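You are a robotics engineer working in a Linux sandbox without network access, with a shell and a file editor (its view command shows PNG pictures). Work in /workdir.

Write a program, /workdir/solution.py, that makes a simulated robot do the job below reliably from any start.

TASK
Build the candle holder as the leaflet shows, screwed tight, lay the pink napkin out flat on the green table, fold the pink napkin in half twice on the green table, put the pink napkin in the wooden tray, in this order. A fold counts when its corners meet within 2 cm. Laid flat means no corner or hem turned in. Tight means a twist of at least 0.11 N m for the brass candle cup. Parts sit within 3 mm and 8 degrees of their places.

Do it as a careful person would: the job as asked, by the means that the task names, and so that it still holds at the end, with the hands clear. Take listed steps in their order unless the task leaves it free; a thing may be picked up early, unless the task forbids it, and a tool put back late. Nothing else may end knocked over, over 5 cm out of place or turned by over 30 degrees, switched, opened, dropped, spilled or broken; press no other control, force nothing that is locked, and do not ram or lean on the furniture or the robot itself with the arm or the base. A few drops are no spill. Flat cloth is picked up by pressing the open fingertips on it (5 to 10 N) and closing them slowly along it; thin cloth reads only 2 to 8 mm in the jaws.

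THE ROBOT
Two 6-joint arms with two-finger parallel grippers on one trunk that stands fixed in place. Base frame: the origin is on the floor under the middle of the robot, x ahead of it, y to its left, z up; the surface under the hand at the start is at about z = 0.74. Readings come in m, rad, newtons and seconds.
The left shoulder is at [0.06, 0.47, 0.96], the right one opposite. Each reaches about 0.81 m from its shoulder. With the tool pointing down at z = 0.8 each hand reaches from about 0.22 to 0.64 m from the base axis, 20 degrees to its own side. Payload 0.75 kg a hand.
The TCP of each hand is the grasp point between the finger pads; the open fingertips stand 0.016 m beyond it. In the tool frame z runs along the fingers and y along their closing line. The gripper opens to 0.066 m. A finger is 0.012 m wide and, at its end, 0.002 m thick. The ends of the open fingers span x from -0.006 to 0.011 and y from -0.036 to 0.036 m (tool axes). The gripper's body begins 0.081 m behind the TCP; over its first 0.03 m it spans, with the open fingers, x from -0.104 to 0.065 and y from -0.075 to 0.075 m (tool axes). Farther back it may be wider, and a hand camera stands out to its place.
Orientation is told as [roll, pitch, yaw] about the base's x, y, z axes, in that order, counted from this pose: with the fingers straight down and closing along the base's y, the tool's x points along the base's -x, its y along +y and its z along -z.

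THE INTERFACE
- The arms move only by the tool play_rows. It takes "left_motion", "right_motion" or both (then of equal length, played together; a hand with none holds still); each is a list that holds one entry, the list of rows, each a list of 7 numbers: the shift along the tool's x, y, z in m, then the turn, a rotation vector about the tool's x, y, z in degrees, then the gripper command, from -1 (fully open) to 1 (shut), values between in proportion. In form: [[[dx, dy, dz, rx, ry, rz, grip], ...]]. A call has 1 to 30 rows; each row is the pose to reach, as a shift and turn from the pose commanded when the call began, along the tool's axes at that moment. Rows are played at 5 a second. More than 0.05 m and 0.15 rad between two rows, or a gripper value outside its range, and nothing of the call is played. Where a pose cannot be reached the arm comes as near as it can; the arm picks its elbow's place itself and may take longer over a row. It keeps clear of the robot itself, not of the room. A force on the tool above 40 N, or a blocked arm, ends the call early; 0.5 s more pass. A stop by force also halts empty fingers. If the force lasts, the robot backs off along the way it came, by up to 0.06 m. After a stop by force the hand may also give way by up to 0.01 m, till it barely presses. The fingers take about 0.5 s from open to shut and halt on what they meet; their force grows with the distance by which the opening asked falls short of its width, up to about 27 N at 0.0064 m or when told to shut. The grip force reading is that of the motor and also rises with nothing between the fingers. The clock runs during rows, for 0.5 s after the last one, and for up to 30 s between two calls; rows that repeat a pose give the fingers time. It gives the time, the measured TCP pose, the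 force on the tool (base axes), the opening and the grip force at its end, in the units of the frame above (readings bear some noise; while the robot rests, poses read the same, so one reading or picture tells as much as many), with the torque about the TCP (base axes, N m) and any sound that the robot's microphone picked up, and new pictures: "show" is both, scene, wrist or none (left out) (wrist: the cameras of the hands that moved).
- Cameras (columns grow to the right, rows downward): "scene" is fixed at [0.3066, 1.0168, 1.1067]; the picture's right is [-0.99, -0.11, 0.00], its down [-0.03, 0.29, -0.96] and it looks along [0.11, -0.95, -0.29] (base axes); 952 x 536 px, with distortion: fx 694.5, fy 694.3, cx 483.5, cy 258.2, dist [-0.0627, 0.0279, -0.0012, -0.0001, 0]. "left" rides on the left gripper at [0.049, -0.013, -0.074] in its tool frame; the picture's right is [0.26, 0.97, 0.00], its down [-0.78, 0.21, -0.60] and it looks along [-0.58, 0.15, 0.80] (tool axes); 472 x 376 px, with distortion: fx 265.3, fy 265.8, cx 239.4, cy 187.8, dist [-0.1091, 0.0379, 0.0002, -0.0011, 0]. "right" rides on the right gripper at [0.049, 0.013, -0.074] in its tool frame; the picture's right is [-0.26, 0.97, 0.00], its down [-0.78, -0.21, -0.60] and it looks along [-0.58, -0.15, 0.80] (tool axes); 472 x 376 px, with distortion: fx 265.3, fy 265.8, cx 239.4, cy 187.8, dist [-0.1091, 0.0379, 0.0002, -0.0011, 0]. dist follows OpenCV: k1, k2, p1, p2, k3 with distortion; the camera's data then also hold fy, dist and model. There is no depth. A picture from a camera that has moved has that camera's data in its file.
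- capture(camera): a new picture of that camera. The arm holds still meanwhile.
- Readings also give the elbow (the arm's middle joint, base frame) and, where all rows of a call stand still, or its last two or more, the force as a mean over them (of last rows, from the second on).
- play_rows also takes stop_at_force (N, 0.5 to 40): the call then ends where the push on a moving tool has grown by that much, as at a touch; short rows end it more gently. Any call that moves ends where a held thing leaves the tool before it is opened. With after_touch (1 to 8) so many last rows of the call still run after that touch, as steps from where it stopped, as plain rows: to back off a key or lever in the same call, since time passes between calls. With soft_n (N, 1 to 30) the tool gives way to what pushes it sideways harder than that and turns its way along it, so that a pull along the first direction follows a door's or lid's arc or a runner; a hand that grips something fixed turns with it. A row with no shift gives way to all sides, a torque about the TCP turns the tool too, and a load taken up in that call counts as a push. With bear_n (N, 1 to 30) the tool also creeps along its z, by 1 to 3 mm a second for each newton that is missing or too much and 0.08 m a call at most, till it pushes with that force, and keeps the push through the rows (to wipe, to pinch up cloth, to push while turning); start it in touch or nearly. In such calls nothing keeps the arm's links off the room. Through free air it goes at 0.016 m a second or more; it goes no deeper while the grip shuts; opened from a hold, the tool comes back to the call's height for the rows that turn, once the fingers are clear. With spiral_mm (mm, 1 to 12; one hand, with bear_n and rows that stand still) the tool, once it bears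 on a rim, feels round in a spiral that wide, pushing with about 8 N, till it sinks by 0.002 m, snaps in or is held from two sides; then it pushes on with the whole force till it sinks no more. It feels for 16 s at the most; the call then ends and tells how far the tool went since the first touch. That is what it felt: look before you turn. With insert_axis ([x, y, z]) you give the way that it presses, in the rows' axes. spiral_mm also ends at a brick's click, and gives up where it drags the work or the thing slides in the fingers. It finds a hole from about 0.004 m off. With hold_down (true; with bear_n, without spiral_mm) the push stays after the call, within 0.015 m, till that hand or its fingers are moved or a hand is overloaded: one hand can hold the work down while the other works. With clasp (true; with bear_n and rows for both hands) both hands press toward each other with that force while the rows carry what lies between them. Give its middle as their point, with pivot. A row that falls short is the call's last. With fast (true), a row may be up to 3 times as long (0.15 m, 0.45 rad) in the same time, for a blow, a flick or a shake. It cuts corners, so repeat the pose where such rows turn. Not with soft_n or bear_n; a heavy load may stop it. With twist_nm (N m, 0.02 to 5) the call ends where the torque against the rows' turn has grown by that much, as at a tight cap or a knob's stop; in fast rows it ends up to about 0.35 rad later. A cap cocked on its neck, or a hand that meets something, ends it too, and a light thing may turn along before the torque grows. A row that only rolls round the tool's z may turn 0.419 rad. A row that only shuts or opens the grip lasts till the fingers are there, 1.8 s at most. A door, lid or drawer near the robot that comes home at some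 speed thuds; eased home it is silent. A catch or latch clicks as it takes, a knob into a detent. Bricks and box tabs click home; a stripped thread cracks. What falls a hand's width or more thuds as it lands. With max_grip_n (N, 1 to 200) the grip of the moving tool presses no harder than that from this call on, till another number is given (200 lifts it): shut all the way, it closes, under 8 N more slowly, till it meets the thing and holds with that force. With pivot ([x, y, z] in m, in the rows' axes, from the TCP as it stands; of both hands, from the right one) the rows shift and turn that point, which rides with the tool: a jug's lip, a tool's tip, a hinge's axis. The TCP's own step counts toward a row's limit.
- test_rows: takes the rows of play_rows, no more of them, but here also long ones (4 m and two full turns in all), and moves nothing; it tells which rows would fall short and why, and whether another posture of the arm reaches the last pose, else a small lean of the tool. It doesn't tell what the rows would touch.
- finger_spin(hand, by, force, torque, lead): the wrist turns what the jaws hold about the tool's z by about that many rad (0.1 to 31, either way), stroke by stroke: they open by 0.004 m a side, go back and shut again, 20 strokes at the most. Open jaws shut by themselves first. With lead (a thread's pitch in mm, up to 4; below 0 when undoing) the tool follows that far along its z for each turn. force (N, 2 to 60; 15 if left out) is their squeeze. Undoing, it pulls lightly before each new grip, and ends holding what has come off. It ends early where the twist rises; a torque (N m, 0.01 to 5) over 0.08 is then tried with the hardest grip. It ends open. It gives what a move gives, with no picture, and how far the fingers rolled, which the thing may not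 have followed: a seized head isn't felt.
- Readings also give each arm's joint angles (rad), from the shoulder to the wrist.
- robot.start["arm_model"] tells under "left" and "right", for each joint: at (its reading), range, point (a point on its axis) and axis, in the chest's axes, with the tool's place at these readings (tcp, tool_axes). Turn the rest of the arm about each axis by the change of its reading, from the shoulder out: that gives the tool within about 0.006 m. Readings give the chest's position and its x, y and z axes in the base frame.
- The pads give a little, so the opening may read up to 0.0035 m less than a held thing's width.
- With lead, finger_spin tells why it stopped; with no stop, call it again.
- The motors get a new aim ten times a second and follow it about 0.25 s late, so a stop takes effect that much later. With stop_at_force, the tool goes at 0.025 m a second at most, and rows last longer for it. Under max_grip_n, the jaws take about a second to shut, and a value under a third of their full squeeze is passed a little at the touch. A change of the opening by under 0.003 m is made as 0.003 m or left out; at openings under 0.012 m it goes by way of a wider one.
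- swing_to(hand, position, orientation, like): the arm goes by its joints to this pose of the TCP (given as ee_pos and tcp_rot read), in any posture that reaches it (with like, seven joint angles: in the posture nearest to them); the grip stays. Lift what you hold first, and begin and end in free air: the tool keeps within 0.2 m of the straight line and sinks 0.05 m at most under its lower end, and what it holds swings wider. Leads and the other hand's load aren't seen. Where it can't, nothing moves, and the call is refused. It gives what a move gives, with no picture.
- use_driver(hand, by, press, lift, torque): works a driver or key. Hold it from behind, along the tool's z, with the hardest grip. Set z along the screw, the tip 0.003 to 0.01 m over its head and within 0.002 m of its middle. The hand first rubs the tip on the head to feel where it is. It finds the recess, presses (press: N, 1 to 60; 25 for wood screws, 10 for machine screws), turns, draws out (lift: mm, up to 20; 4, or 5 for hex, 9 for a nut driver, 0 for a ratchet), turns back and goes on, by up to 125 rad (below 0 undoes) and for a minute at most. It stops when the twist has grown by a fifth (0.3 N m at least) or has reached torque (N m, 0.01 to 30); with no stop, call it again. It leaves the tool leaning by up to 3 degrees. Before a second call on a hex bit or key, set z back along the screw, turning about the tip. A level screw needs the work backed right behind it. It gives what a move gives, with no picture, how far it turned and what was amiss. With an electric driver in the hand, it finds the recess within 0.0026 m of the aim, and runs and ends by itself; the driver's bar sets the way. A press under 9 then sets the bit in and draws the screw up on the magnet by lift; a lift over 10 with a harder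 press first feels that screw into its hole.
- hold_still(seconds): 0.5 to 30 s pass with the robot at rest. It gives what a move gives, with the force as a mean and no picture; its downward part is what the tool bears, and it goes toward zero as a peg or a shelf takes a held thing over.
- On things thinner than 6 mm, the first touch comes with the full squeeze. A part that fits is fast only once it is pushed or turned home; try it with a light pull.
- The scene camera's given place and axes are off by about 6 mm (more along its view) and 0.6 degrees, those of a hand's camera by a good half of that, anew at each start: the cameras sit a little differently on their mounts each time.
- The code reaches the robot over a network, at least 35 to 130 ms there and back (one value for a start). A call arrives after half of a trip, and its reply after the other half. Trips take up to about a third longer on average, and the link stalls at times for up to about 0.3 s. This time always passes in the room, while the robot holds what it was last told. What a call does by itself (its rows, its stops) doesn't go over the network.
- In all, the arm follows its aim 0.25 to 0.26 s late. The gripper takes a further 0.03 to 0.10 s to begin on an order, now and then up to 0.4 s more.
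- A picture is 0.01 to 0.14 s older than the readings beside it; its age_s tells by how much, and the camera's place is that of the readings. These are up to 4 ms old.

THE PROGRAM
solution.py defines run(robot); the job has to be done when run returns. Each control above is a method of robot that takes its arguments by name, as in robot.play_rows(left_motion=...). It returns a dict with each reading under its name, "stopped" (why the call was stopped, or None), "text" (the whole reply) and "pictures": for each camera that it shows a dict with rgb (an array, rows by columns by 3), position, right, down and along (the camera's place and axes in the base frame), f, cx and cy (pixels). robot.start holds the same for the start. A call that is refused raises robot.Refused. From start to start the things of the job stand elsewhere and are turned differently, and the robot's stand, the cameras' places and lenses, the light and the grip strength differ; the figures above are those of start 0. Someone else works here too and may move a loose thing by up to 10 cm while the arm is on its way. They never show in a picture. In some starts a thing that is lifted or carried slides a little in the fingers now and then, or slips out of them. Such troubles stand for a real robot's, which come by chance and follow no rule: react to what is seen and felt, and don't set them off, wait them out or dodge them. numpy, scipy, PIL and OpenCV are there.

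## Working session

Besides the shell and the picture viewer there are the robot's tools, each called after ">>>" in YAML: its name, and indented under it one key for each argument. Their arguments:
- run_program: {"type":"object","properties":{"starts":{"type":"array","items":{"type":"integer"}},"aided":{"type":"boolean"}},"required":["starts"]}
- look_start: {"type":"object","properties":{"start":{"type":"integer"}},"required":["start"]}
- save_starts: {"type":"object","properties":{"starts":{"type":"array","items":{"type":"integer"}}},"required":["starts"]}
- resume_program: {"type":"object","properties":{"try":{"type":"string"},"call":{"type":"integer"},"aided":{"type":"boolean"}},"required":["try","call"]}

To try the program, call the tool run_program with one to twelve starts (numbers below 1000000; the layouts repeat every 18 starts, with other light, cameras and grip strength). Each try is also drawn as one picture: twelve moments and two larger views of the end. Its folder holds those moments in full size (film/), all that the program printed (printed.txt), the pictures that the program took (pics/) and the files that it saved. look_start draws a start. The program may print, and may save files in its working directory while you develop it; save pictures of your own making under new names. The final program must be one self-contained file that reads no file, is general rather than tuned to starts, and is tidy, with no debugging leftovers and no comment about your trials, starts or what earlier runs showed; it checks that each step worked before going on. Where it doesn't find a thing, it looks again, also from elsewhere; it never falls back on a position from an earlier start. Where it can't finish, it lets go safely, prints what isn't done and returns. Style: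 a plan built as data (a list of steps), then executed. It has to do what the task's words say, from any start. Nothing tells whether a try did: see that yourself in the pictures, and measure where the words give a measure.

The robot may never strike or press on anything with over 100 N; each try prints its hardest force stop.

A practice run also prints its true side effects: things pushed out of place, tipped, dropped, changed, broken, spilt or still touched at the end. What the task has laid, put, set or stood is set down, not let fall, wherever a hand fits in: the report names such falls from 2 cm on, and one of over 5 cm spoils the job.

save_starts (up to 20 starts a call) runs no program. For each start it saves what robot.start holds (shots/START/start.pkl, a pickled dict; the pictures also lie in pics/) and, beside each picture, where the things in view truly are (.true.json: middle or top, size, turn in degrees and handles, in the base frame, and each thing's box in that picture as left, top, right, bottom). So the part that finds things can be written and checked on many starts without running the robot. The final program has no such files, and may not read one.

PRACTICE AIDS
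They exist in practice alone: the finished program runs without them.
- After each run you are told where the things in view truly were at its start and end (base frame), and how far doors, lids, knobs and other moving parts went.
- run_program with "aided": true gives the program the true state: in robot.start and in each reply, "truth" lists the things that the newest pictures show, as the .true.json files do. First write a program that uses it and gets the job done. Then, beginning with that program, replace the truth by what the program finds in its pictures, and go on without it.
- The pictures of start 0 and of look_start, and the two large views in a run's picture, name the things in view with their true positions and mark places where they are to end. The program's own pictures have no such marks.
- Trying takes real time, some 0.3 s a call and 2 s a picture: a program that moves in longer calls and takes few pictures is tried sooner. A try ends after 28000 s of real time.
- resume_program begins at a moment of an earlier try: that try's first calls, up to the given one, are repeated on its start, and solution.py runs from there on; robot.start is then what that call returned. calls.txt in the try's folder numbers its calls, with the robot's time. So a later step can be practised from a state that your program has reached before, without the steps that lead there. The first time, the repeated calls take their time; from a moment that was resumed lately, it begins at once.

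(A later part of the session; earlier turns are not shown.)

```bash
cd /workdir; cat dev/z2.py dev/z3.py; cat src/80_plan.py; cat dev/mk.sh; ls dev/cal | head -80
```

```text
def dev_clear(body,room,b):
    arm=body.left; ty=room.tray[0][1]+0.335 if room.tray else 0
    def true_places():
        body.view()
        for p in PARTS: room.places[p]=true_of(body,p)[:2]
    true_places()
    for _ in range(6):
        near=[p for p in PARTS if room.places[p][1]-p.radius<0.285]
        if not near: break
        p=max(near,key=lambda p:room.places[p][1]); x,y=room.places[p]
        rot=attitude(-math.pi/2); g=grip_for(min(1.3*p.radius,0.06))
        a=arm.reaching(at((x,y-p.radius-0.02),0.004),rot); z=arm.reaching(at((x,0.30+0.3*p.radius),0.004),rot)
        body.travel({arm:raised(a,0.11)},grip=g); body.go(arm,a); body.go(arm,z,speed=0.1); body.go(arm,raised(z,0.11))
        true_places()
    say('W cleared',{p.name:room.places[p].round(2).tolist() for p in PARTS})
    body.travel({arm:park_pose(arm)})
def dev_setup(robot,clear=True):
    robot=Recorder(robot); body=Body(robot); key=dev_key(robot); f0=f'/workdir/dev/cal/room{key}.pkl'
    if os.path.exists(f0):
        load_cal(body,key); room,b,f=dev_restore(body,f'../dev/cal/room{key}.pkl')
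        if robot.start['t']<0.5: body.travel({arm:park_pose(arm) for arm in body.arms})
    else:
        views,spots,share,unsure=calibrate(body)
        pickle.dump([(a.offsets,a.mount,0,a.table) for a in body.arms],open(f'/workdir/dev/cal/{key}.pkl','wb'))
        room=Room(views,spots); b=Builder(body,room); f=Folder(body,room,views); del views
        body.travel({arm:park_pose(arm) for arm in body.arms})
        if not room.tray: f.find_tray()
        dev_save(robot,room,b,f); open(f0,'wb').write(open(f'state{robot.n:03d}.pkl','rb').read())
    if clear and robot.start['t']<0.5: dev_clear(body,room,b)
    return robot,body,room,b,f
VARIANTS=dict(zip([4,22,40,58,11,29,47,65,15,33,51,69],[0,11,21,32,1,10,22,31,2,1,0,31]))
def run(robot):
    robot,body,room,b,f=dev_setup(robot)
    plan=make_plan(b,f)[9:]
    dev_execute(robot,room,b,f,plan,1300)
# --------------------------------------------------------------------------------------------
# The plan
# --------------------------------------------------------------------------------------------

@dataclasses.dataclass(eq=False)
class Step:
    """One step of the job. Its action checks its own result and raises if that is amiss."""

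    name: str
    action: object
    recover: object         # what is done before another try
    undone: str = None      # the step to go back to when the work so far no longer holds
    tries: int = 8


def make_plan(builder, folder):
    build, relook, flat = builder.recover, folder.look, "lay the napkin out flat"
    return [Step("pull the napkin off the parts", folder.uncover, relook),
            Step("set the foot where there is room", builder.set_foot, build),
            Step("find the stud", builder.look_at_holder, build),
            Step("put the leaf collar on the stud", functools.partial(builder.thread, COLLAR), build),
            Step("put the berry ring on the stud", functools.partial(builder.thread, RING), build),
            Step("put the drip dish on the stud", functools.partial(builder.thread, DISH), build),
            Step("screw the candle cup tight", builder.screw_cup, build),
            Step("move the holder out of the way", builder.clear_holder, build),
            Step("stand the candle in its cup", builder.stand_candle, build),
            Step("find room for the napkin", folder.choose_site, relook),
            Step(flat, folder.lay_flat, None),
            Step("fold the napkin in half", folder.fold_once, relook, flat),
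            Step("raise the second crease", folder.raise_ridge, relook, flat),
            Step("fold the napkin in half again", folder.fold_again, relook, flat),
            Step("find the tray", folder.find_tray, None),
            Step("put the napkin in the tray", folder.put_in_tray, relook, flat)]


def execute(plan):
    """Do the steps in their order, trying again after a mishap. Returns the steps that are not done."""
    names, mishaps, index, mend = [step.name for step in plan], dict.fromkeys(plan, 0), 0, None
    while index < len(plan):
        step = plan[index]
        say("W STEP", step.name)
        try:
            if mend:
                mend()
            step.action()
            index, mend = index + 1, None
        except Failed as trouble:
            say("W AGAIN", trouble)
            print(f"{step.name}: {trouble}")
            mishaps[step] += 1
            if not isinstance(trouble, Again) or mishaps[step] == step.tries:
                break
            if isinstance(trouble, Undone):
                index, mend = names.index(step.undone), None
            else:
                mend = step.recover
    return names[index:]


#!/bin/bash
cd /workdir; cat src/*.py dev/devtools.py $(for f in "$@"; do echo dev/$f; done) > solution.py; python3 -m py_compile solution.py && date
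0.pkl
1.pkl
10.pkl
11.pkl
12.pkl
13.pkl
15.pkl
16.pkl
17.pkl
2.pkl
22.pkl
29.pkl
3.pkl
33.pkl
4.pkl
40.pkl
47.pkl
51.pkl
58.pkl
6.pkl
65.pkl
69.pkl
8.pkl
room11.pkl
room15.pkl
room22.pkl
room29.pkl
room33.pkl
room4.pkl
room40.pkl
room47.pkl
room51.pkl
room58.pkl
room65.pkl
room69.pkl
spots1.pk
spots12.pk
spots2.pk
spots3.pk
spots4.pk
spots6.pk
spots8.pk
```

```bash
cd /workdir; sed -i 's/plan,1300)/plan,1150)/' dev/z3.py; dev/mk.sh z2.py z0.py; RUN=038_start11 VAR=1 python3 dev/fake.py 038_start11 2,3,5,6,8,9,17,19,21,22 | grep -E '!!!|Error|^W|File' | cut -c1-160 | tail -30; dev/mk.sh z2.py z3.py; cat dev/devtools.py
```

```text
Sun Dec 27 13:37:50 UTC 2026
W carried [0.002, 0.002] [[436, 31, 1], [473, -26, 8], [392, -87, 1], [309, 135, 1]]
W sweep 1 308 0 [0.552 0.13 ] [ 0.552 -0.118]
W pinch [0, -1] [0.002, 0.002] [0.002, 0.002]
W carried [0.002, 0.002] [[436, 31, 1], [473, -26, 8], [392, -87, 1], [309, 135, 1]]
W carried [0.002, 0.002] [[436, 31, 1], [473, -26, 8], [392, -87, 1], [309, 135, 1]]
W carried [0.002, 0.002] [[436, 31, 1], [473, -26, 8], [392, -87, 1], [309, 135, 1]]
W square 1 0.2 (array([0.412, 0.   ]), 0.0)
W down [array([-0.,  0., -1.]), array([-1., -1., -2.])] [array([ 1., -0., -0.]), array([ 0., -0., -1.])]
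W slid [array([-0.,  1., -1.]), array([-2., -2., -2.])] [array([ 1., -0., -0.]), array([ 0., -0., -1.])]
W fold (array([0.412, 0.   ]), 0.0) (array([0.395, 0.06 ]), 0.28) 0.288 [[0.1, 0.1, 0.1, 0.1, 0.1, 0.1, 0.1], [-0.1, -0.1, -0.1, -0.1, -0.1, -0.1, -0.1]]
W pinch [0, -1] [0.002, 0.002] [0.002, 0.002]
W carried [0.002, 0.002] [[436, 31, 1], [473, -26, 8], [392, -87, 1], [309, 135, 1]]
W carried [0.002, 0.002] [[436, 31, 1], [473, -26, 8], [392, -87, 1], [309, 135, 1]]
W ridge 0.066 6 0.015 [0.395 0.06 ] 0.28
W down [array([-3.,  2., -2.]), array([-2., -3., -2.])] [array([ 1., -0., -0.]), array([ 0., -0., -1.])]
W slid [array([-4.,  3., -2.]), array([-3., -4., -2.])] [array([ 1., -0., -0.]), array([ 0., -0., -1.])]
W slid [array([-4.,  3., -2.]), array([-3., -4., -2.])] [array([ 1., -0., -0.]), array([ 0., -0., -1.])]
W slid [array([-4.,  3., -2.]), array([-3., -4., -2.])] [array([ 1., -0., -0.]), array([ 0., -0., -1.])]
W fold (array([0.395, 0.06 ]), 1.8507962901158654) (array([0.38, 0.03]), 3.141592653589793) -0.12 [[0.1, 0.1, 0.1, 0.1, 0.1, 0.1, 0.1], [-0.5, -0.5, -0.5, -0.5,
W pinch [0, -1] [0.002, 0.002] [0.002, 0.002]
W carried [0.002, 0.002] [[436, 31, 1], [473, -26, 8], [392, -87, 1], [309, 135, 1]]
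W carried [0.002, 0.002] [[436, 31, 1], [473, -26, 8], [392, -87, 1], [309, 135, 1]]
W tray (array([ 0.4139, -0.3334]), 0.0) (array([ 0.4205, -0.3524]), 0.06483990815875355) [0.422, -0.355, 0.754]
W carry kind 1 5.5 3.93
W pinch [-1] [0.002] [0.002]
W carried [0.002] [[436, 31, 1], [473, -26, 8], [392, -87, 1], [309, 135, 1]]
W carried [0.002] [[436, 31, 1], [473, -26, 8], [392, -87, 1], [309, 135, 1]]
W carried [0.002] [[436, 31, 1], [473, -26, 8], [392, -87, 1], [309, 135, 1]]
W the napkin is not in view
W mem 799.532
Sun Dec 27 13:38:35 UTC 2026
# ---- development only ----
import pickle, time, os, sys
np.set_printoptions(precision=4, suppress=True, linewidth=170)
_LOG=open('dev.txt','w') if os.path.exists('.link') else sys.stdout
def say(*a):
    print(*a,file=_LOG,flush=True)
class Recorder:
    def __init__(s,robot):
        s._r=robot; s.start=robot.start; s.Refused=robot.Refused; s.n=0; s.truth={}; s._t(robot.start)
        s.f=open('log.pkl','wb'); pickle.dump(('start',{},robot.start),s.f); s.t0=time.time(); s.time=robot.start.get('t',0)
    def _t(s,r):
        for t in r.get('truth') or []:
            if 'centre' in t: s.truth[t['name']]=t
    def __getattr__(s,name):
        def call(**kw):
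            r=getattr(s._r,name)(**kw); s.n+=1; s._t(r); s.time=r.get('t',s.time)
            r2=dict(r)
            if r.get('pictures'):
                r2['pictures']={c:{**p,'rgb':cv2.imencode('.png',p['rgb'])[1]} for c,p in r['pictures'].items()}
            pickle.dump((name,kw,r2),s.f); s.f.flush()
            if name!='capture':
                hs=[h for h in('left','right') if h+'_motion' in kw or kw.get('hand')==h]
                say(f"  [{s.n}] t={s.time:.1f} rt={time.time()-s.t0:.0f} {name}",{k:v for k,v in kw.items() if 'motion' not in k} or '',*[f"{h[0]}:{len(kw.get(h+'_motion',[[]])[0])} {r[h+'_ee_pos']} F{r[h+'_force']} Tz{r[h+'_torque'][2]} w{r[h+'_width']}" for h in hs if h+'_ee_pos' in r],(r.get('stopped') or '')[:150],*[l for l in r['text'].split('\n') if ':' not in l[:32] and not l.startswith(('stopped','left joints','right joints'))],*[l for l in r['text'].split('\n') if l.startswith('sound')])
            else: say(f"  [{s.n}] capture {kw['camera']}")
            return r
        return call
def read_log(path):
    out=[]
    with open(path+'/log.pkl','rb') as f:
        while True:
            try: x=pickle.load(f)
            except Exception: break
            if isinstance(x,list): return x
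            for p in (x[2].get('pictures') or {}).values():
                if p['rgb'].ndim<3: p['rgb']=cv2.imdecode(p['rgb'],1)
            out.append(x)
    return out
class Replay:
    def __init__(s,start): s.start=start
def logged_views(path):
    L=read_log(path); body=Body(Replay(L[0][2])); V=[]
    for n,(name,kw,r) in enumerate(L):
        if 'left_ee_pos' in r: body.take(r)
        for c,p in (r.get('pictures') or {}).items():
            v=View(p,{'left':body.left,'right':body.right}.get(c)); v.n=n; v.cam=c; v.raw=p; v.truth={t['name']:t for t in r.get('truth') or [] if 'centre' in t}; V.append(v)
    return L,body,V
def dev_key(robot):
    return os.path.basename(os.getcwd()).split('_start')[1].split('_')[0]
def dev_cal(robot, body):
    """calibrate, or load the calibration when resumed"""
    f=f'/workdir/dev/cal/{dev_key(robot)}.pkl'
    if robot.start['t']>0.5 or (os.path.exists(f) and globals().get('SKIP_CAL')):
        for a,c in zip(body.arms,pickle.load(open(f,'rb'))): a.offsets,a.mount,_,a.table=c
        return
    views,spots,share,unsure=calibrate(body); say('cal',len(spots),share,np.degrees(unsure))
    for a in body.arms: say(np.degrees(a.offsets),a.mount)
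    pickle.dump([(a.offsets,a.mount,0,a.table) for a in body.arms],open(f,'wb'))
def load_cal(body,key,V=()):
    for a,c in zip(body.arms,pickle.load(open(f'/workdir/dev/cal/{key}.pkl','rb'))): a.offsets,a.mount,_,a.table=c
    for v in V: v.place()
def map_image(top):
    t=top.tint; g=t[...,2]-(t[...,0]+t[...,1])/3
    im=np.clip(np.exp(np.dstack([g+t[...,1]-0.1,g,g+t[...,0]-0.1]))*150,0,255).astype(np.uint8)*top.known[...,None].astype(np.uint8)
    return np.ascontiguousarray(im[::-1,::-1])
def map_px(top,xy):
    p=(np.asarray(xy)[...,:2]-top.origin)/top.step; n=len(top.xy)
    return np.round(np.stack([n-1-p[...,1],n-1-p[...,0]],-1)).astype(np.int32)
def draw_napkin(nap,truth=None,marks=()):
    top=nap.map; im=map_image(top); P=lambda xy:tuple(int(x) for x in map_px(top,xy))
    cv2.polylines(im,[map_px(top,nap.rim)],True,(255,120,0),1)
    for c in nap.corners:
        for d in (c.first,c.second): cv2.line(im,P(c.xy),P(c.xy+0.02*d),(0,0,0),1)
        cv2.putText(im,f'{c.score:.2f}',P(c.xy-0.02*unit(c.first+c.second)+[0,0.012]),0,0.4,(0,0,160),1)
    if truth:
        for k,c in enumerate(truth['own_corners']): cv2.circle(im,P(c),2,(0,255,255),-1); cv2.putText(im,str(k),P(c),0,0.4,(0,255,255),1)
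    for m in marks: cv2.circle(im,P(m),3,(0,200,0),-1)
    return im
TRUE_NAMES={'birch foot':'birch foot','leaf collar':'teal leaf collar','berry ring':'red berry ring','drip dish':'brass drip dish','candle cup':'brass candle cup','candle':'short red candle'}
def true_of(body,part):
    t=body.robot.truth.get(TRUE_NAMES[part.name])
    return np.array(t['centre'])-[0,0,TABLE_Z+part.height/2] if t else np.zeros(3)
def dev_survey(run):
    """views and spots of an earlier try's look round"""
    L,b,V=logged_views('/workdir/runs/'+run); load_cal(b,run.split('start')[1],V)
    vs=[v for v in V if v.arm and 0<v.n<28]
    return vs,adjust(vs,find_tracks(vs),b.arms)[0]
def dev_steps(b,steps):
    try:
        for f in steps:
            for k in range(6):
                try:
                    if k: b.recover()
                    f(); break
                except Again as e: say('W AGAIN',e)
            else: raise Failed('tries')
    except Failed as e: say('W FAILED',e); print('failed',e)
def dev_corners(body):
    if not body.robot.truth: return ''
    body.view(); return [[round(x*1000) for x in (c[0],c[1],c[2]-TABLE_Z)] for c in body.robot.truth['pink napkin']['own_corners']]
def dev_look(f):
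    n=f.napkin; r=f.body.robot; t=r.truth.get('pink napkin')
    cv2.imwrite(f'nap{r.n:03d}.png',draw_napkin(n,t,n.quad))
    say('LOOK',r.n,'rt',round(time.time()-r.t0),'area',round(n.area/SIDE**2,3),(n.sides*1000).round(),(n.diagonals*1000).round(),(n.sizes*1000).round(),(n.missing*1000).round(),n.whole,*([t['lies_open'],t['top_z'],[[round(x*1000) for x in (c[0],c[1],c[2]-TABLE_Z)] for c in t['own_corners']]] if t else []))
    if time.time()-r.t0>r.__dict__.get('limit',1e9): raise Late()
def dev_variant(body): return VARIANTS.get(int(dev_key(body.robot)),0)
VARIANTS={}
def dev_save(robot,room,b,f):
    d=dict(places={p.name:v for p,v in room.places.items()},built=[p.name for p in room.built],leaflet=room.leaflet and (room.leaflet.middle,room.leaflet.axes,room.leaflet.half),tray=room.tray,edge=room.edge,space=room.space,level=b.level,site=f.site,hem=f.hem,centre=f.napkin.centre)
    pickle.dump(d,open(f'state{robot.n:03d}.pkl','wb'))
def dev_restore(body,path):
    d=pickle.load(open('/workdir/runs/'+path,'rb')); P={p.name:p for p in PARTS}
    room=Room.__new__(Room); room.places={P[n]:v for n,v in d['places'].items()}; room.built=[P[n] for n in d['built']]; room.leaflet=d['leaflet'] and Box(*d['leaflet'])
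    room.tray,room.edge,room.space=d['tray'],d['edge'],d['space']; room.map=Map.__new__(Map); room.map.step=0.004; room.map.xy=np.array([-0.1,-0.55])+0.004*np.stack(np.mgrid[:300,:300],-1)
    b=Builder(body,room); b.level=d['level']; f=Folder.__new__(Folder); f.body,f.room,f.site,f.hem=body,room,d['site'],d['hem']; f.napkin=Napkin.__new__(Napkin); f.napkin.centre=d['centre']
    return room,b,f
def dev_execute(robot,room,b,f,plan,limit=1e9):
    def wrap_(step,act=None):
        act=step.action
        def go():
            dev_save(robot,room,b,f); act()
        step.action=go
    for s in plan: wrap_(s)
    robot.limit=limit
    try: left=execute(plan)
    except Late: left=['late']
    say('W LEFT',left); print('left:',left[:1],'rt',round(time.time()-robot.t0))
class Late(Exception): pass
```

>>> run_program:
  starts: [4,22,40,58,11,29,47,65,15,33,51,69]
  aided: true

```text
start 4: the program ran to its end; ended at 255 s after 139 calls; force stops 0; side effects: none; picture: runs/040_start4/film.png
truly, at the start (base frame, m): birch foot middle [0.448, 0.24, 0.769], turned 80.0 degrees; teal leaf collar middle [0.333, 0.472, 0.746], turned 74.0 degrees; red berry ring middle [0.464, 0.46, 0.746], turned 24.0 degrees; brass drip dish middle [0.306, 0.241, 0.745], turned 159.0 degrees; short red candle middle [0.473, 0.379, 0.777], turned -174.0 degrees; brass candle cup middle [0.539, 0.205, 0.755], turned -31.0 degrees; pink napkin middle [0.377, 0.057, 0.755], its own corners [[0.406, 0.096, 0.741], [0.459, 0.038, 0.744], [0.405, -0.079, 0.741], [0.29, 0.142, 0.741]], 33% lying open; green table top [0.555, 0.05, 0.74], turned -90.0 degrees; wooden tray top [0.514, -0.271, 0.745], turned -104.0 degrees; wooden tray middle [0.514, -0.271, 0.754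], turned -104.0 degrees; candle holder leaflet middle [0.766, 0.241, 0.873], turned -82.0 degrees
truly, at the end (base frame, m): birch foot middle [0.449, 0.355, 0.769], turned 76.0 degrees; teal leaf collar middle [0.333, 0.472, 0.746], turned 74.0 degrees; red berry ring middle [0.464, 0.46, 0.746], turned 24.0 degrees; brass drip dish middle [0.311, 0.333, 0.745], turned 152.0 degrees; short red candle middle [0.478, 0.405, 0.777], turned 164.0 degrees; brass candle cup middle [0.543, 0.319, 0.755], turned -39.0 degrees; pink napkin middle [0.488, -0.277, 0.76], its own corners [[0.561, -0.262, 0.746], [0.578, -0.22, 0.746], [0.602, -0.275, 0.748], [0.523, -0.266, 0.746]], 22% lying open; green table top [0.555, 0.05, 0.74], turned -90.0 degrees; wooden tray top [0.514, -0.271, 0.745], turned -104.0 degrees; wooden tray middle [0.514, -0.271, 0.754], turned -104.0 degrees; twine roll middle [0.385, -0.55, 0.759], turned -90.0 degrees
truly, parts that move: brown mailer left inner wall turns from 90 (shut) to 0 (open) degrees: -0 at the start, -0 to -0 on the way, -0 at the end; brown mailer left outer wall turns from 90 (shut) to 0 (open) degrees: -0 at the start, -0 to -0 on the way, -0 at the end; brown mailer left back ear turns from 90 (shut) to 0 (open) degrees: 0 at the start, 0 to 0 on the way, 0 at the end; brown mailer left lid wing turns from 90 (shut) to 0 (open) degrees: 0 at the start, 0 to 0 on the way, 0 at the end; brown mailer left front ear turns from 90 (shut) to 0 (open) degrees: -0 at the start, -0 to -0 on the way, -0 at the end
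left: [] rt 712

start 22: the program ran to its end; ended at 230 s after 116 calls; force stops 0; side effects: none; picture: runs/040_start22/film.png
truly, at the start (base frame, m): birch foot middle [0.448, 0.241, 0.769], turned 80.0 degrees; teal leaf collar middle [0.333, 0.473, 0.746], turned 74.0 degrees; red berry ring middle [0.464, 0.46, 0.746], turned 24.0 degrees; brass drip dish middle [0.306, 0.242, 0.745], turned 159.0 degrees; short red candle middle [0.473, 0.379, 0.777], turned -174.0 degrees; brass candle cup middle [0.539, 0.205, 0.755], turned -31.0 degrees; pink napkin middle [0.377, 0.057, 0.755], its own corners [[0.406, 0.096, 0.741], [0.459, 0.039, 0.744], [0.405, -0.079, 0.741], [0.29, 0.142, 0.741]], 33% lying open; green table top [0.555, 0.05, 0.74], turned -90.0 degrees; wooden tray top [0.515, -0.271, 0.745], turned -104.0 degrees; wooden tray middle [0.515, -0.271, 0.754], turned -104.0 degrees
truly, at the end (base frame, m): birch foot middle [0.454, 0.353, 0.769], turned 75.0 degrees; teal leaf collar middle [0.333, 0.473, 0.746], turned 74.0 degrees; red berry ring middle [0.464, 0.46, 0.746], turned 24.0 degrees; brass drip dish middle [0.311, 0.332, 0.745], turned 153.0 degrees; short red candle middle [0.479, 0.404, 0.777], turned 162.0 degrees; brass candle cup middle [0.543, 0.319, 0.755], turned -32.0 degrees; pink napkin middle [0.517, -0.278, 0.75], its own corners [[0.454, -0.18, 0.754], [0.491, -0.185, 0.746], [0.483, -0.189, 0.747], [0.455, -0.176, 0.746]], 26% lying open; green table top [0.555, 0.05, 0.74], turned -90.0 degrees; wooden tray top [0.515, -0.271, 0.745], turned -104.0 degrees; wooden tray middle [0.515, -0.271, 0.754], turned -104.0 degrees; twine roll middle [0.385, -0.55, 0.759], turned -90.0 degrees
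truly, parts that move: brown mailer left inner wall turns from 90 (shut) to 0 (open) degrees: -0 at the start, -0 to -0 on the way, -0 at the end; brown mailer left wall top turns from 90 (shut) to 0 (open) degrees: -0 at the start, -0 to -0 on the way, -0 at the end; brown mailer left outer wall turns from 90 (shut) to 0 (open) degrees: -0 at the start, -0 to -0 on the way, -0 at the end; brown mailer left back ear turns from 90 (shut) to 0 (open) degrees: 0 at the start, 0 to 0 on the way, 0 at the end; brown mailer left front ear turns from 90 (shut) to 0 (open) degrees: -0 at the start, -0 to -0 on the way, -0 at the end; brown mailer left lid wing turns from 90 (shut) to 0 (open) degrees: 0 at the start, 0 to 0 on the way, 0 at the end
left: [] rt 698

start 40: the program ran to its end; ended at 202 s after 108 calls; force stops 0; side effects: none; picture: runs/040_start40/film.png
truly, at the start (base frame, m): birch foot middle [0.448, 0.24, 0.769], turned 80.0 degrees; teal leaf collar middle [0.333, 0.472, 0.746], turned 74.0 degrees; red berry ring middle [0.464, 0.46, 0.746], turned 24.0 degrees; brass drip dish middle [0.306, 0.241, 0.745], turned 159.0 degrees; short red candle middle [0.473, 0.379, 0.777], turned -174.0 degrees; brass candle cup middle [0.539, 0.205, 0.755], turned -31.0 degrees; pink napkin middle [0.377, 0.057, 0.755], its own corners [[0.406, 0.096, 0.741], [0.459, 0.038, 0.744], [0.405, -0.079, 0.741], [0.29, 0.142, 0.741]], 33% lying open; green table top [0.555, 0.05, 0.74], turned -90.0 degrees; wooden tray top [0.514, -0.271, 0.745], turned -104.0 degrees; wooden tray middle [0.514, -0.271, 0.754], turned -104.0 degrees
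truly, at the end (base frame, m): birch foot middle [0.452, 0.353, 0.769], turned 79.0 degrees; teal leaf collar middle [0.333, 0.472, 0.746], turned 74.0 degrees; red berry ring middle [0.464, 0.46, 0.746], turned 24.0 degrees; brass drip dish middle [0.311, 0.333, 0.745], turned 153.0 degrees; short red candle middle [0.478, 0.404, 0.777], turned 175.0 degrees; brass candle cup middle [0.544, 0.319, 0.755], turned -32.0 degrees; pink napkin middle [0.376, 0.013, 0.747], its own corners [[0.303, 0.096, 0.747], [0.318, 0.106, 0.741], [0.295, 0.037, 0.741], [0.277, 0.019, 0.741]], 29% lying open; green table top [0.555, 0.05, 0.74], turned -90.0 degrees; wooden tray top [0.514, -0.271, 0.745], turned -104.0 degrees; wooden tray middle [0.514, -0.271, 0.754], turned -104.0 degrees; twine roll middle [0.385, -0.55, 0.759], turned -90.0 degrees
truly, parts that move: brown mailer left inner wall turns from 90 (shut) to 0 (open) degrees: -0 at the start, -0 to -0 on the way, -0 at the end
put the napkin in the tray: the folded napkin is out of reach
left: ['put the napkin in the tray'] rt 552

start 58: the program ran to its end; ended at 242 s after 117 calls; force stops 0; side effects: none; picture: runs/040_start58/film.png
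truly, at the start (base frame, m): birch foot middle [0.448, 0.24, 0.769], turned 80.0 degrees; teal leaf collar middle [0.333, 0.472, 0.746], turned 74.0 degrees; red berry ring middle [0.464, 0.46, 0.746], turned 24.0 degrees; brass drip dish middle [0.306, 0.241, 0.745], turned 159.0 degrees; short red candle middle [0.473, 0.379, 0.777], turned -174.0 degrees; brass candle cup middle [0.539, 0.205, 0.755], turned -31.0 degrees; pink napkin middle [0.377, 0.057, 0.755], its own corners [[0.406, 0.096, 0.741], [0.459, 0.038, 0.744], [0.405, -0.079, 0.741], [0.29, 0.142, 0.741]], 33% lying open; green table top [0.555, 0.05, 0.74], turned -90.0 degrees; wooden tray top [0.514, -0.271, 0.745], turned -104.0 degrees; candle holder leaflet middle [0.766, 0.241, 0.873], turned -82.0 degrees
truly, at the end (base frame, m): birch foot middle [0.45, 0.354, 0.769], turned 75.0 degrees; teal leaf collar middle [0.333, 0.472, 0.746], turned 74.0 degrees; red berry ring middle [0.464, 0.46, 0.746], turned 24.0 degrees; brass drip dish middle [0.31, 0.331, 0.745], turned 152.0 degrees; short red candle middle [0.479, 0.404, 0.777], turned 158.0 degrees; brass candle cup middle [0.542, 0.318, 0.755], turned -59.0 degrees; pink napkin middle [0.524, -0.294, 0.757], its own corners [[0.503, -0.203, 0.75], [0.521, -0.228, 0.745], [0.439, -0.215, 0.746], [0.449, -0.225, 0.748]], 22% lying open; green table top [0.555, 0.05, 0.74], turned -90.0 degrees; wooden tray top [0.514, -0.271, 0.745], turned -104.0 degrees; wooden tray middle [0.514, -0.271, 0.754], turned -104.0 degrees; twine roll middle [0.385, -0.55, 0.759], turned -90.0 degrees
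truly, parts that move: brown mailer left inner wall turns from 90 (shut) to 0 (open) degrees: -0 at the start, -0 to -0 on the way, -0 at the end; brown mailer left lid wing turns from 90 (shut) to 0 (open) degrees: 0 at the start, 0 to 0 on the way, 0 at the end; brown mailer left back ear turns from 90 (shut) to 0 (open) degrees: 0 at the start, 0 to 0 on the way, 0 at the end; brown mailer left outer wall turns from 90 (shut) to 0 (open) degrees: -0 at the start, -0 to -0 on the way, -0 at the end
left: [] rt 761

start 11: the program ran to its end; ended at 260 s after 130 calls; force stops 0; side effects: none; picture: runs/040_start11/film.png
truly, at the start (base frame, m): birch foot middle [0.439, 0.361, 0.769], turned 174.0 degrees; teal leaf collar middle [0.303, 0.368, 0.746], turned 88.0 degrees; red berry ring middle [0.379, 0.206, 0.746], turned 72.0 degrees; brass drip dish middle [0.559, 0.246, 0.745], turned 171.0 degrees; short red candle middle [0.303, 0.463, 0.777], turned 33.0 degrees; brass candle cup middle [0.573, 0.148, 0.755], turned 120.0 degrees; pink napkin middle [0.395, 0.024, 0.756], its own corners [[0.436, 0.031, 0.741], [0.473, -0.026, 0.748], [0.392, -0.087, 0.741], [0.309, 0.135, 0.741]], 31% lying open; green table top [0.555, 0.0, 0.74], turned -90.0 degrees; wooden tray top [0.422, -0.355, 0.745], turned -86.0 degrees; wooden tray middle [0.422, -0.355, 0.754], turned -86.0 degrees
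truly, at the end (base frame, m): birch foot middle [0.448, 0.37, 0.769], turned 166.0 degrees; teal leaf collar middle [0.302, 0.369, 0.746], turned 88.0 degrees; red berry ring middle [0.378, 0.339, 0.746], turned 70.0 degrees; brass drip dish middle [0.552, 0.352, 0.745], turned -174.0 degrees; short red candle middle [0.303, 0.463, 0.777], turned 33.0 degrees; brass candle cup middle [0.575, 0.315, 0.755], turned 130.0 degrees; pink napkin middle [0.384, -0.354, 0.753], its own corners [[0.484, -0.304, 0.747], [0.472, -0.287, 0.746], [0.378, -0.246, 0.746], [0.416, -0.252, 0.746]], 26% lying open; green table top [0.555, 0.0, 0.74], turned -90.0 degrees; wooden tray top [0.422, -0.355, 0.745], turned -86.0 degrees; wooden tray middle [0.422, -0.355, 0.754], turned -86.0 degrees; twine roll middle [0.385, -0.6, 0.759], turned -90.0 degrees
truly, parts that move: brown mailer left inner wall turns from 90 (shut) to 0 (open) degrees: -0 at the start, -0 to -0 on the way, -0 at the end; brown mailer left outer wall turns from 90 (shut) to 0 (open) degrees: -0 at the start, -0 to -0 on the way, -0 at the end; brown mailer left front ear turns from 90 (shut) to 0 (open) degrees: -0 at the start, -0 to -0 on the way, -0 at the end; light switch rocker turns from -7 (shut) to 7 (open) degrees: 7 at the start, 7 to 7 on the way, 7 at the end; brown mailer left wall top turns from 90 (shut) to 0 (open) degrees: -0 at the start, -0 to -0 on the way, -0 at the end; brown mailer left back ear turns from 90 (shut) to 0 (open) degrees: 0 at the start, 0 to 0 on the way, 0 at the end
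left: [] rt 758

start 29: the program ran to its end; ended at 374 s after 183 calls; force stops 0; side effects: none; picture: runs/040_start29/film.png
truly, at the start (base frame, m): birch foot middle [0.439, 0.361, 0.769], turned 174.0 degrees; teal leaf collar middle [0.303, 0.368, 0.746], turned 88.0 degrees; red berry ring middle [0.379, 0.206, 0.746], turned 72.0 degrees; brass drip dish middle [0.559, 0.246, 0.745], turned 171.0 degrees; short red candle middle [0.303, 0.463, 0.777], turned 33.0 degrees; brass candle cup middle [0.573, 0.148, 0.755], turned 120.0 degrees; pink napkin middle [0.395, 0.024, 0.756], its own corners [[0.436, 0.031, 0.741], [0.473, -0.026, 0.748], [0.392, -0.087, 0.741], [0.309, 0.135, 0.741]], 31% lying open; green table top [0.555, 0.0, 0.74], turned -90.0 degrees; wooden tray top [0.422, -0.355, 0.745], turned -86.0 degrees; wooden tray middle [0.422, -0.355, 0.754], turned -86.0 degrees
truly, at the end (base frame, m): birch foot middle [0.452, 0.373, 0.769], turned 168.0 degrees; teal leaf collar middle [0.303, 0.368, 0.746], turned 88.0 degrees; red berry ring middle [0.383, 0.339, 0.746], turned 79.0 degrees; brass drip dish middle [0.55, 0.345, 0.745], turned -175.0 degrees; short red candle middle [0.303, 0.463, 0.777], turned 33.0 degrees; brass candle cup middle [0.583, 0.319, 0.755], turned 109.0 degrees; pink napkin middle [0.414, -0.375, 0.761], its own corners [[0.407, -0.305, 0.746], [0.475, -0.296, 0.746], [0.504, -0.306, 0.748], [0.464, -0.294, 0.746]], 21% lying open; green table top [0.555, 0.0, 0.74], turned -90.0 degrees; wooden tray top [0.422, -0.355, 0.745], turned -86.0 degrees; wooden tray middle [0.422, -0.355, 0.754], turned -86.0 degrees; twine roll middle [0.385, -0.6, 0.759], turned -90.0 degrees
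truly, parts that move: light switch rocker turns from -7 (shut) to 7 (open) degrees: 7 at the start, 7 to 7 on the way, 7 at the end; brown mailer left inner wall turns from 90 (shut) to 0 (open) degrees: -0 at the start, -0 to -0 on the way, -0 at the end; brown mailer left outer wall turns from 90 (shut) to 0 (open) degrees: -0 at the start, -0 to -0 on the way, -0 at the end; brown mailer left back ear turns from 90 (shut) to 0 (open) degrees: 0 at the start, 0 to 0 on the way, 0 at the end; brown mailer left front ear turns from 90 (shut) to 0 (open) degrees: -0 at the start, -0 to -0 on the way, -0 at the end; brown mailer left lid wing turns from 90 (shut) to 0 (open) degrees: 0 at the start, 0 to 0 on the way, 0 at the end
lay the napkin out flat: the fingers have not got the napkin
left: ['late'] rt 1161

start 47: the program ran to its end; ended at 261 s after 144 calls; force stops 0; side effects: none; picture: runs/040_start47/film.png
truly, at the start (base frame, m): birch foot middle [0.439, 0.361, 0.769], turned 174.0 degrees; teal leaf collar middle [0.303, 0.368, 0.746], turned 88.0 degrees; red berry ring middle [0.379, 0.206, 0.746], turned 72.0 degrees; brass drip dish middle [0.559, 0.246, 0.745], turned 171.0 degrees; short red candle middle [0.303, 0.463, 0.777], turned 33.0 degrees; brass candle cup middle [0.573, 0.148, 0.755], turned 120.0 degrees; pink napkin middle [0.395, 0.024, 0.756], its own corners [[0.436, 0.031, 0.741], [0.473, -0.026, 0.748], [0.392, -0.087, 0.741], [0.309, 0.135, 0.741]], 31% lying open; green table top [0.555, 0.0, 0.74], turned -90.0 degrees; wooden tray top [0.422, -0.355, 0.745], turned -86.0 degrees; wooden tray middle [0.422, -0.355, 0.754], turned -86.0 degrees; candle holder leaflet middle [0.766, 0.185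, 0.873], turned -84.0 degrees
truly, at the end (base frame, m): birch foot middle [0.45, 0.372, 0.769], turned 165.0 degrees; teal leaf collar middle [0.303, 0.368, 0.746], turned 88.0 degrees; red berry ring middle [0.381, 0.342, 0.746], turned 73.0 degrees; brass drip dish middle [0.557, 0.361, 0.745], turned -176.0 degrees; short red candle middle [0.303, 0.463, 0.777], turned 33.0 degrees; brass candle cup middle [0.57, 0.324, 0.756], turned 135.0 degrees; pink napkin middle [0.368, 0.013, 0.745], its own corners [[0.278, 0.099, 0.741], [0.331, 0.109, 0.741], [0.287, 0.035, 0.74], [0.241, 0.022, 0.745]], 33% lying open; green table top [0.555, 0.0, 0.74], turned -90.0 degrees; wooden tray top [0.422, -0.355, 0.745], turned -86.0 degrees; wooden tray middle [0.422, -0.355, 0.754], turned -86.0 degrees; twine roll middle [0.385, -0.6, 0.759], turned -90.0 degrees
truly, parts that move: brown mailer left inner wall turns from 90 (shut) to 0 (open) degrees: -0 at the start, -0 to -0 on the way, -0 at the end; brown mailer left outer wall turns from 90 (shut) to 0 (open) degrees: -0 at the start, -0 to -0 on the way, -0 at the end; brown mailer left front ear turns from 90 (shut) to 0 (open) degrees: -0 at the start, -0 to -0 on the way, -0 at the end; light switch rocker turns from -7 (shut) to 7 (open) degrees: 7 at the start, 7 to 7 on the way, 7 at the end
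put the napkin in the tray: the folded napkin is out of reach
left: ['put the napkin in the tray'] rt 669

start 65: the program ran to its end; ended at 246 s after 131 calls; force stops 0; side effects: none; picture: runs/040_start65/film.png
truly, at the start (base frame, m): birch foot middle [0.439, 0.361, 0.769], turned 174.0 degrees; teal leaf collar middle [0.303, 0.368, 0.746], turned 88.0 degrees; red berry ring middle [0.379, 0.206, 0.746], turned 72.0 degrees; brass drip dish middle [0.559, 0.246, 0.745], turned 171.0 degrees; short red candle middle [0.303, 0.463, 0.777], turned 33.0 degrees; brass candle cup middle [0.573, 0.148, 0.755], turned 120.0 degrees; pink napkin middle [0.395, 0.024, 0.756], its own corners [[0.436, 0.031, 0.741], [0.473, -0.026, 0.748], [0.392, -0.087, 0.741], [0.309, 0.135, 0.741]], 31% lying open; green table top [0.555, 0.0, 0.74], turned -90.0 degrees; wooden tray top [0.422, -0.355, 0.745], turned -86.0 degrees; wooden tray middle [0.422, -0.355, 0.754], turned -86.0 degrees
truly, at the end (base frame, m): birch foot middle [0.449, 0.371, 0.769], turned 164.0 degrees; teal leaf collar middle [0.303, 0.368, 0.746], turned 88.0 degrees; red berry ring middle [0.379, 0.342, 0.746], turned 74.0 degrees; brass drip dish middle [0.56, 0.361, 0.745], turned -178.0 degrees; short red candle middle [0.303, 0.463, 0.777], turned 33.0 degrees; brass candle cup middle [0.574, 0.323, 0.755], turned 144.0 degrees; pink napkin middle [0.403, -0.347, 0.749], its own corners [[0.486, -0.279, 0.749], [0.483, -0.278, 0.746], [0.435, -0.244, 0.746], [0.482, -0.274, 0.746]], 28% lying open; green table top [0.555, 0.0, 0.74], turned -90.0 degrees; wooden tray top [0.422, -0.355, 0.745], turned -86.0 degrees; wooden tray middle [0.422, -0.355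, 0.754], turned -86.0 degrees; twine roll middle [0.385, -0.6, 0.759], turned -90.0 degrees
truly, parts that move: brown mailer left inner wall turns from 90 (shut) to 0 (open) degrees: -0 at the start, -0 to -0 on the way, -0 at the end; brown mailer left wall top turns from 90 (shut) to 0 (open) degrees: -0 at the start, -0 to -0 on the way, -0 at the end; brown mailer left outer wall turns from 90 (shut) to 0 (open) degrees: -0 at the start, -0 to -0 on the way, -0 at the end; brown mailer left front ear turns from 90 (shut) to 0 (open) degrees: -0 at the start, -0 to -0 on the way, -0 at the end; brown mailer left back ear turns from 90 (shut) to 0 (open) degrees: 0 at the start, 0 to 0 on the way, 0 at the end
left: [] rt 734

start 15: the program ran to its end; ended at 412 s after 205 calls; force stops 1, the hardest at 40 N; side effects: none; picture: runs/040_start15/film.png
truly, at the start (base frame, m): birch foot middle [0.543, 0.26, 0.769], turned -11.0 degrees; teal leaf collar middle [0.507, 0.468, 0.746], turned -109.0 degrees; red berry ring middle [0.634, 0.433, 0.746], turned 33.0 degrees; brass drip dish middle [0.431, 0.215, 0.745], turned -141.0 degrees; short red candle middle [0.424, 0.308, 0.777], turned 31.0 degrees; brass candle cup middle [0.656, 0.228, 0.755], turned 114.0 degrees; pink napkin middle [0.522, 0.051, 0.76], its own corners [[0.564, 0.078, 0.74], [0.61, 0.03, 0.758], [0.578, 0.013, 0.758], [0.402, 0.091, 0.741]], 27% lying open; green table top [0.605, 0.05, 0.74], turned -90.0 degrees; wooden tray top [0.515, -0.295, 0.745], turned -88.0 degrees
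truly, at the end (base frame, m): birch foot middle [0.542, 0.357, 0.769], turned -4.0 degrees; teal leaf collar middle [0.507, 0.468, 0.746], turned -109.0 degrees; red berry ring middle [0.634, 0.433, 0.746], turned 33.0 degrees; brass drip dish middle [0.424, 0.341, 0.745], turned -124.0 degrees; short red candle middle [0.417, 0.377, 0.777], turned 56.0 degrees; brass candle cup middle [0.654, 0.33, 0.755], turned 155.0 degrees; pink napkin middle [0.463, -0.013, 0.742], its own corners [[0.293, 0.113, 0.743], [0.595, 0.146, 0.74], [0.609, -0.15, 0.741], [0.344, -0.115, 0.741]], 83% lying open; green table top [0.605, 0.05, 0.74], turned -90.0 degrees; wooden tray top [0.515, -0.295, 0.745], turned -88.0 degrees; wooden tray middle [0.515, -0.295, 0.754], turned -88.0 degrees; twine roll middle [0.435, -0.55, 0.759], turned -90.0 degrees
truly, parts that move: brown mailer left inner wall turns from 90 (shut) to 0 (open) degrees: -0 at the start, -0 to -0 on the way, -0 at the end; brown mailer left front ear turns from 90 (shut) to 0 (open) degrees: -0 at the start, -0 to -0 on the way, -0 at the end; brown mailer left outer wall turns from 90 (shut) to 0 (open) degrees: -0 at the start, -0 to -0 on the way, -0 at the end
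lay the napkin out flat: the fingers have not got the napkin
left: ['late'] rt 1169

start 33: the program ran to its end; ended at 462 s after 265 calls; force stops 0; side effects: none; picture: runs/040_start33/film.png
truly, at the start (base frame, m): birch foot middle [0.543, 0.26, 0.769], turned -11.0 degrees; teal leaf collar middle [0.507, 0.468, 0.746], turned -109.0 degrees; red berry ring middle [0.635, 0.433, 0.746], turned 33.0 degrees; brass drip dish middle [0.431, 0.215, 0.745], turned -141.0 degrees; short red candle middle [0.425, 0.307, 0.777], turned 31.0 degrees; brass candle cup middle [0.656, 0.228, 0.755], turned 114.0 degrees; pink napkin middle [0.522, 0.051, 0.76], its own corners [[0.564, 0.078, 0.74], [0.61, 0.03, 0.758], [0.578, 0.013, 0.758], [0.402, 0.091, 0.741]], 27% lying open; green table top [0.605, 0.05, 0.74], turned -90.0 degrees; wooden tray top [0.515, -0.295, 0.745], turned -88.0 degrees; wooden tray middle [0.515, -0.295, 0.754], turned -88.0 degrees
truly, at the end (base frame, m): birch foot middle [0.541, 0.36, 0.769], turned -5.0 degrees; teal leaf collar middle [0.507, 0.468, 0.746], turned -109.0 degrees; red berry ring middle [0.635, 0.433, 0.746], turned 33.0 degrees; brass drip dish middle [0.427, 0.34, 0.745], turned -123.0 degrees; short red candle middle [0.42, 0.376, 0.777], turned 60.0 degrees; brass candle cup middle [0.654, 0.33, 0.755], turned 136.0 degrees; pink napkin middle [0.521, -0.296, 0.751], its own corners [[0.441, -0.206, 0.748], [0.494, -0.208, 0.752], [0.484, -0.195, 0.746], [0.477, -0.194, 0.746]], 26% lying open; green table top [0.605, 0.05, 0.74], turned -90.0 degrees; wooden tray top [0.515, -0.295, 0.745], turned -88.0 degrees; wooden tray middle [0.515, -0.295, 0.754], turned -88.0 degrees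; twine roll middle [0.435, -0.55, 0.759], turned -90.0 degrees
truly, parts that move: brown mailer left inner wall turns from 90 (shut) to 0 (open) degrees: -0 at the start, -0 to -0 on the way, -0 at the end; brown mailer left front ear turns from 90 (shut) to 0 (open) degrees: -0 at the start, -0 to -0 on the way, -0 at the end; brown mailer left outer wall turns from 90 (shut) to 0 (open) degrees: -0 at the start, -0 to -0 on the way, -0 at the end; brown mailer left back ear turns from 90 (shut) to 0 (open) degrees: 0 at the start, 0 to 0 on the way, 0 at the end; light switch rocker turns from -7 (shut) to 7 (open) degrees: 7 at the start, 7 to 7 on the way, 7 at the end; brown mailer left wall top turns from 90 (shut) to 0 (open) degrees: -0 at the start, -0 to -0 on the way, -0 at the end; brown mailer left lid wing turns from 90 (shut) to 0 (open) degrees: 0 at the start, 0 to 0 on the way, 0 at the end
left: ['late'] rt 1290

start 51: the program ran to its end; ended at 429 s after 245 calls; force stops 0; side effects: none; picture: runs/040_start51/film.png
truly, at the start (base frame, m): birch foot middle [0.543, 0.26, 0.769], turned -11.0 degrees; teal leaf collar middle [0.507, 0.468, 0.746], turned -109.0 degrees; red berry ring middle [0.634, 0.433, 0.746], turned 33.0 degrees; brass drip dish middle [0.431, 0.215, 0.745], turned -141.0 degrees; short red candle middle [0.424, 0.308, 0.777], turned 31.0 degrees; brass candle cup middle [0.656, 0.228, 0.755], turned 114.0 degrees; pink napkin middle [0.522, 0.051, 0.76], its own corners [[0.564, 0.078, 0.74], [0.61, 0.03, 0.758], [0.578, 0.013, 0.758], [0.402, 0.091, 0.741]], 27% lying open; green table top [0.605, 0.05, 0.74], turned -90.0 degrees; wooden tray top [0.515, -0.295, 0.745], turned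 -88.0 degrees
truly, at the end (base frame, m): birch foot middle [0.536, 0.36, 0.769], turned -4.0 degrees; teal leaf collar middle [0.507, 0.468, 0.746], turned -109.0 degrees; red berry ring middle [0.634, 0.433, 0.746], turned 33.0 degrees; brass drip dish middle [0.426, 0.338, 0.745], turned -124.0 degrees; short red candle middle [0.421, 0.374, 0.777], turned 58.0 degrees; brass candle cup middle [0.647, 0.343, 0.753], turned -150.0 degrees; pink napkin middle [0.455, 0.017, 0.743], its own corners [[0.294, 0.174, 0.747], [0.619, 0.169, 0.742], [0.605, -0.129, 0.742], [0.321, -0.122, 0.757]], 89% lying open; green table top [0.605, 0.05, 0.74], turned -90.0 degrees; wooden tray top [0.514, -0.299, 0.745], turned -88.0 degrees; wooden tray middle [0.514, -0.299, 0.754], turned -88.0 degrees; twine roll middle [0.435, -0.55, 0.759], turned -90.0 degrees; candle holder leaflet middle [0.814, 0.246, 0.873], turned -95.0 degrees
truly, parts that move: brown mailer left inner wall turns from 90 (shut) to 0 (open) degrees: -0 at the start, -0 to -0 on the way, -0 at the end; brown mailer left wall top turns from 90 (shut) to 0 (open) degrees: -0 at the start, -0 to -0 on the way, -0 at the end; brown mailer left front ear turns from 90 (shut) to 0 (open) degrees: -0 at the start, -0 to -0 on the way, -0 at the end; brown mailer left outer wall turns from 90 (shut) to 0 (open) degrees: -0 at the start, -0 to -0 on the way, -0 at the end
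left: ['late'] rt 1249

start 69: the program ran to its end; ended at 326 s after 164 calls; force stops 0; side effects: none; picture: runs/040_start69/film.png
truly, at the start (base frame, m): birch foot middle [0.543, 0.26, 0.769], turned -11.0 degrees; teal leaf collar middle [0.507, 0.468, 0.746], turned -109.0 degrees; red berry ring middle [0.635, 0.433, 0.746], turned 33.0 degrees; brass drip dish middle [0.431, 0.215, 0.745], turned -141.0 degrees; short red candle middle [0.425, 0.307, 0.777], turned 31.0 degrees; brass candle cup middle [0.656, 0.228, 0.755], turned 114.0 degrees; pink napkin middle [0.522, 0.051, 0.76], its own corners [[0.564, 0.078, 0.74], [0.61, 0.03, 0.758], [0.578, 0.013, 0.758], [0.402, 0.091, 0.741]], 27% lying open; green table top [0.605, 0.05, 0.74], turned -90.0 degrees; wooden tray top [0.515, -0.295, 0.745], turned -88.0 degrees
truly, at the end (base frame, m): birch foot middle [0.536, 0.358, 0.769], turned -3.0 degrees; teal leaf collar middle [0.507, 0.468, 0.746], turned -109.0 degrees; red berry ring middle [0.635, 0.433, 0.746], turned 33.0 degrees; brass drip dish middle [0.425, 0.337, 0.745], turned -125.0 degrees; short red candle middle [0.419, 0.374, 0.777], turned 56.0 degrees; brass candle cup middle [0.659, 0.328, 0.755], turned 119.0 degrees; pink napkin middle [0.526, -0.295, 0.752], its own corners [[0.448, -0.201, 0.746], [0.459, -0.208, 0.756], [0.502, -0.189, 0.747], [0.476, -0.214, 0.746]], 28% lying open; green table top [0.605, 0.05, 0.74], turned -90.0 degrees; wooden tray top [0.515, -0.295, 0.745], turned -88.0 degrees; wooden tray middle [0.515, -0.295, 0.754], turned -88.0 degrees; twine roll middle [0.435, -0.55, 0.759], turned -90.0 degrees
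truly, parts that move: brown mailer left inner wall turns from 90 (shut) to 0 (open) degrees: -0 at the start, -0 to -0 on the way, -0 at the end; brown mailer left front ear turns from 90 (shut) to 0 (open) degrees: -0 at the start, -0 to -0 on the way, -0 at the end; brown mailer left outer wall turns from 90 (shut) to 0 (open) degrees: -0 at the start, -0 to -0 on the way, -0 at the end; brown mailer left wall top turns from 90 (shut) to 0 (open) degrees: -0 at the start, -0 to -0 on the way, -0 at the end; light switch rocker turns from -7 (shut) to 7 (open) degrees: 7 at the start, 7 to 7 on the way, 7 at the end; brown mailer left back ear turns from 90 (shut) to 0 (open) degrees: 0 at the start, 0 to 0 on the way, 0 at the end; brown mailer left lid wing turns from 90 (shut) to 0 (open) degrees: 0 at the start, 0 to 0 on the way, 0 at the end
left: [] rt 1015
```

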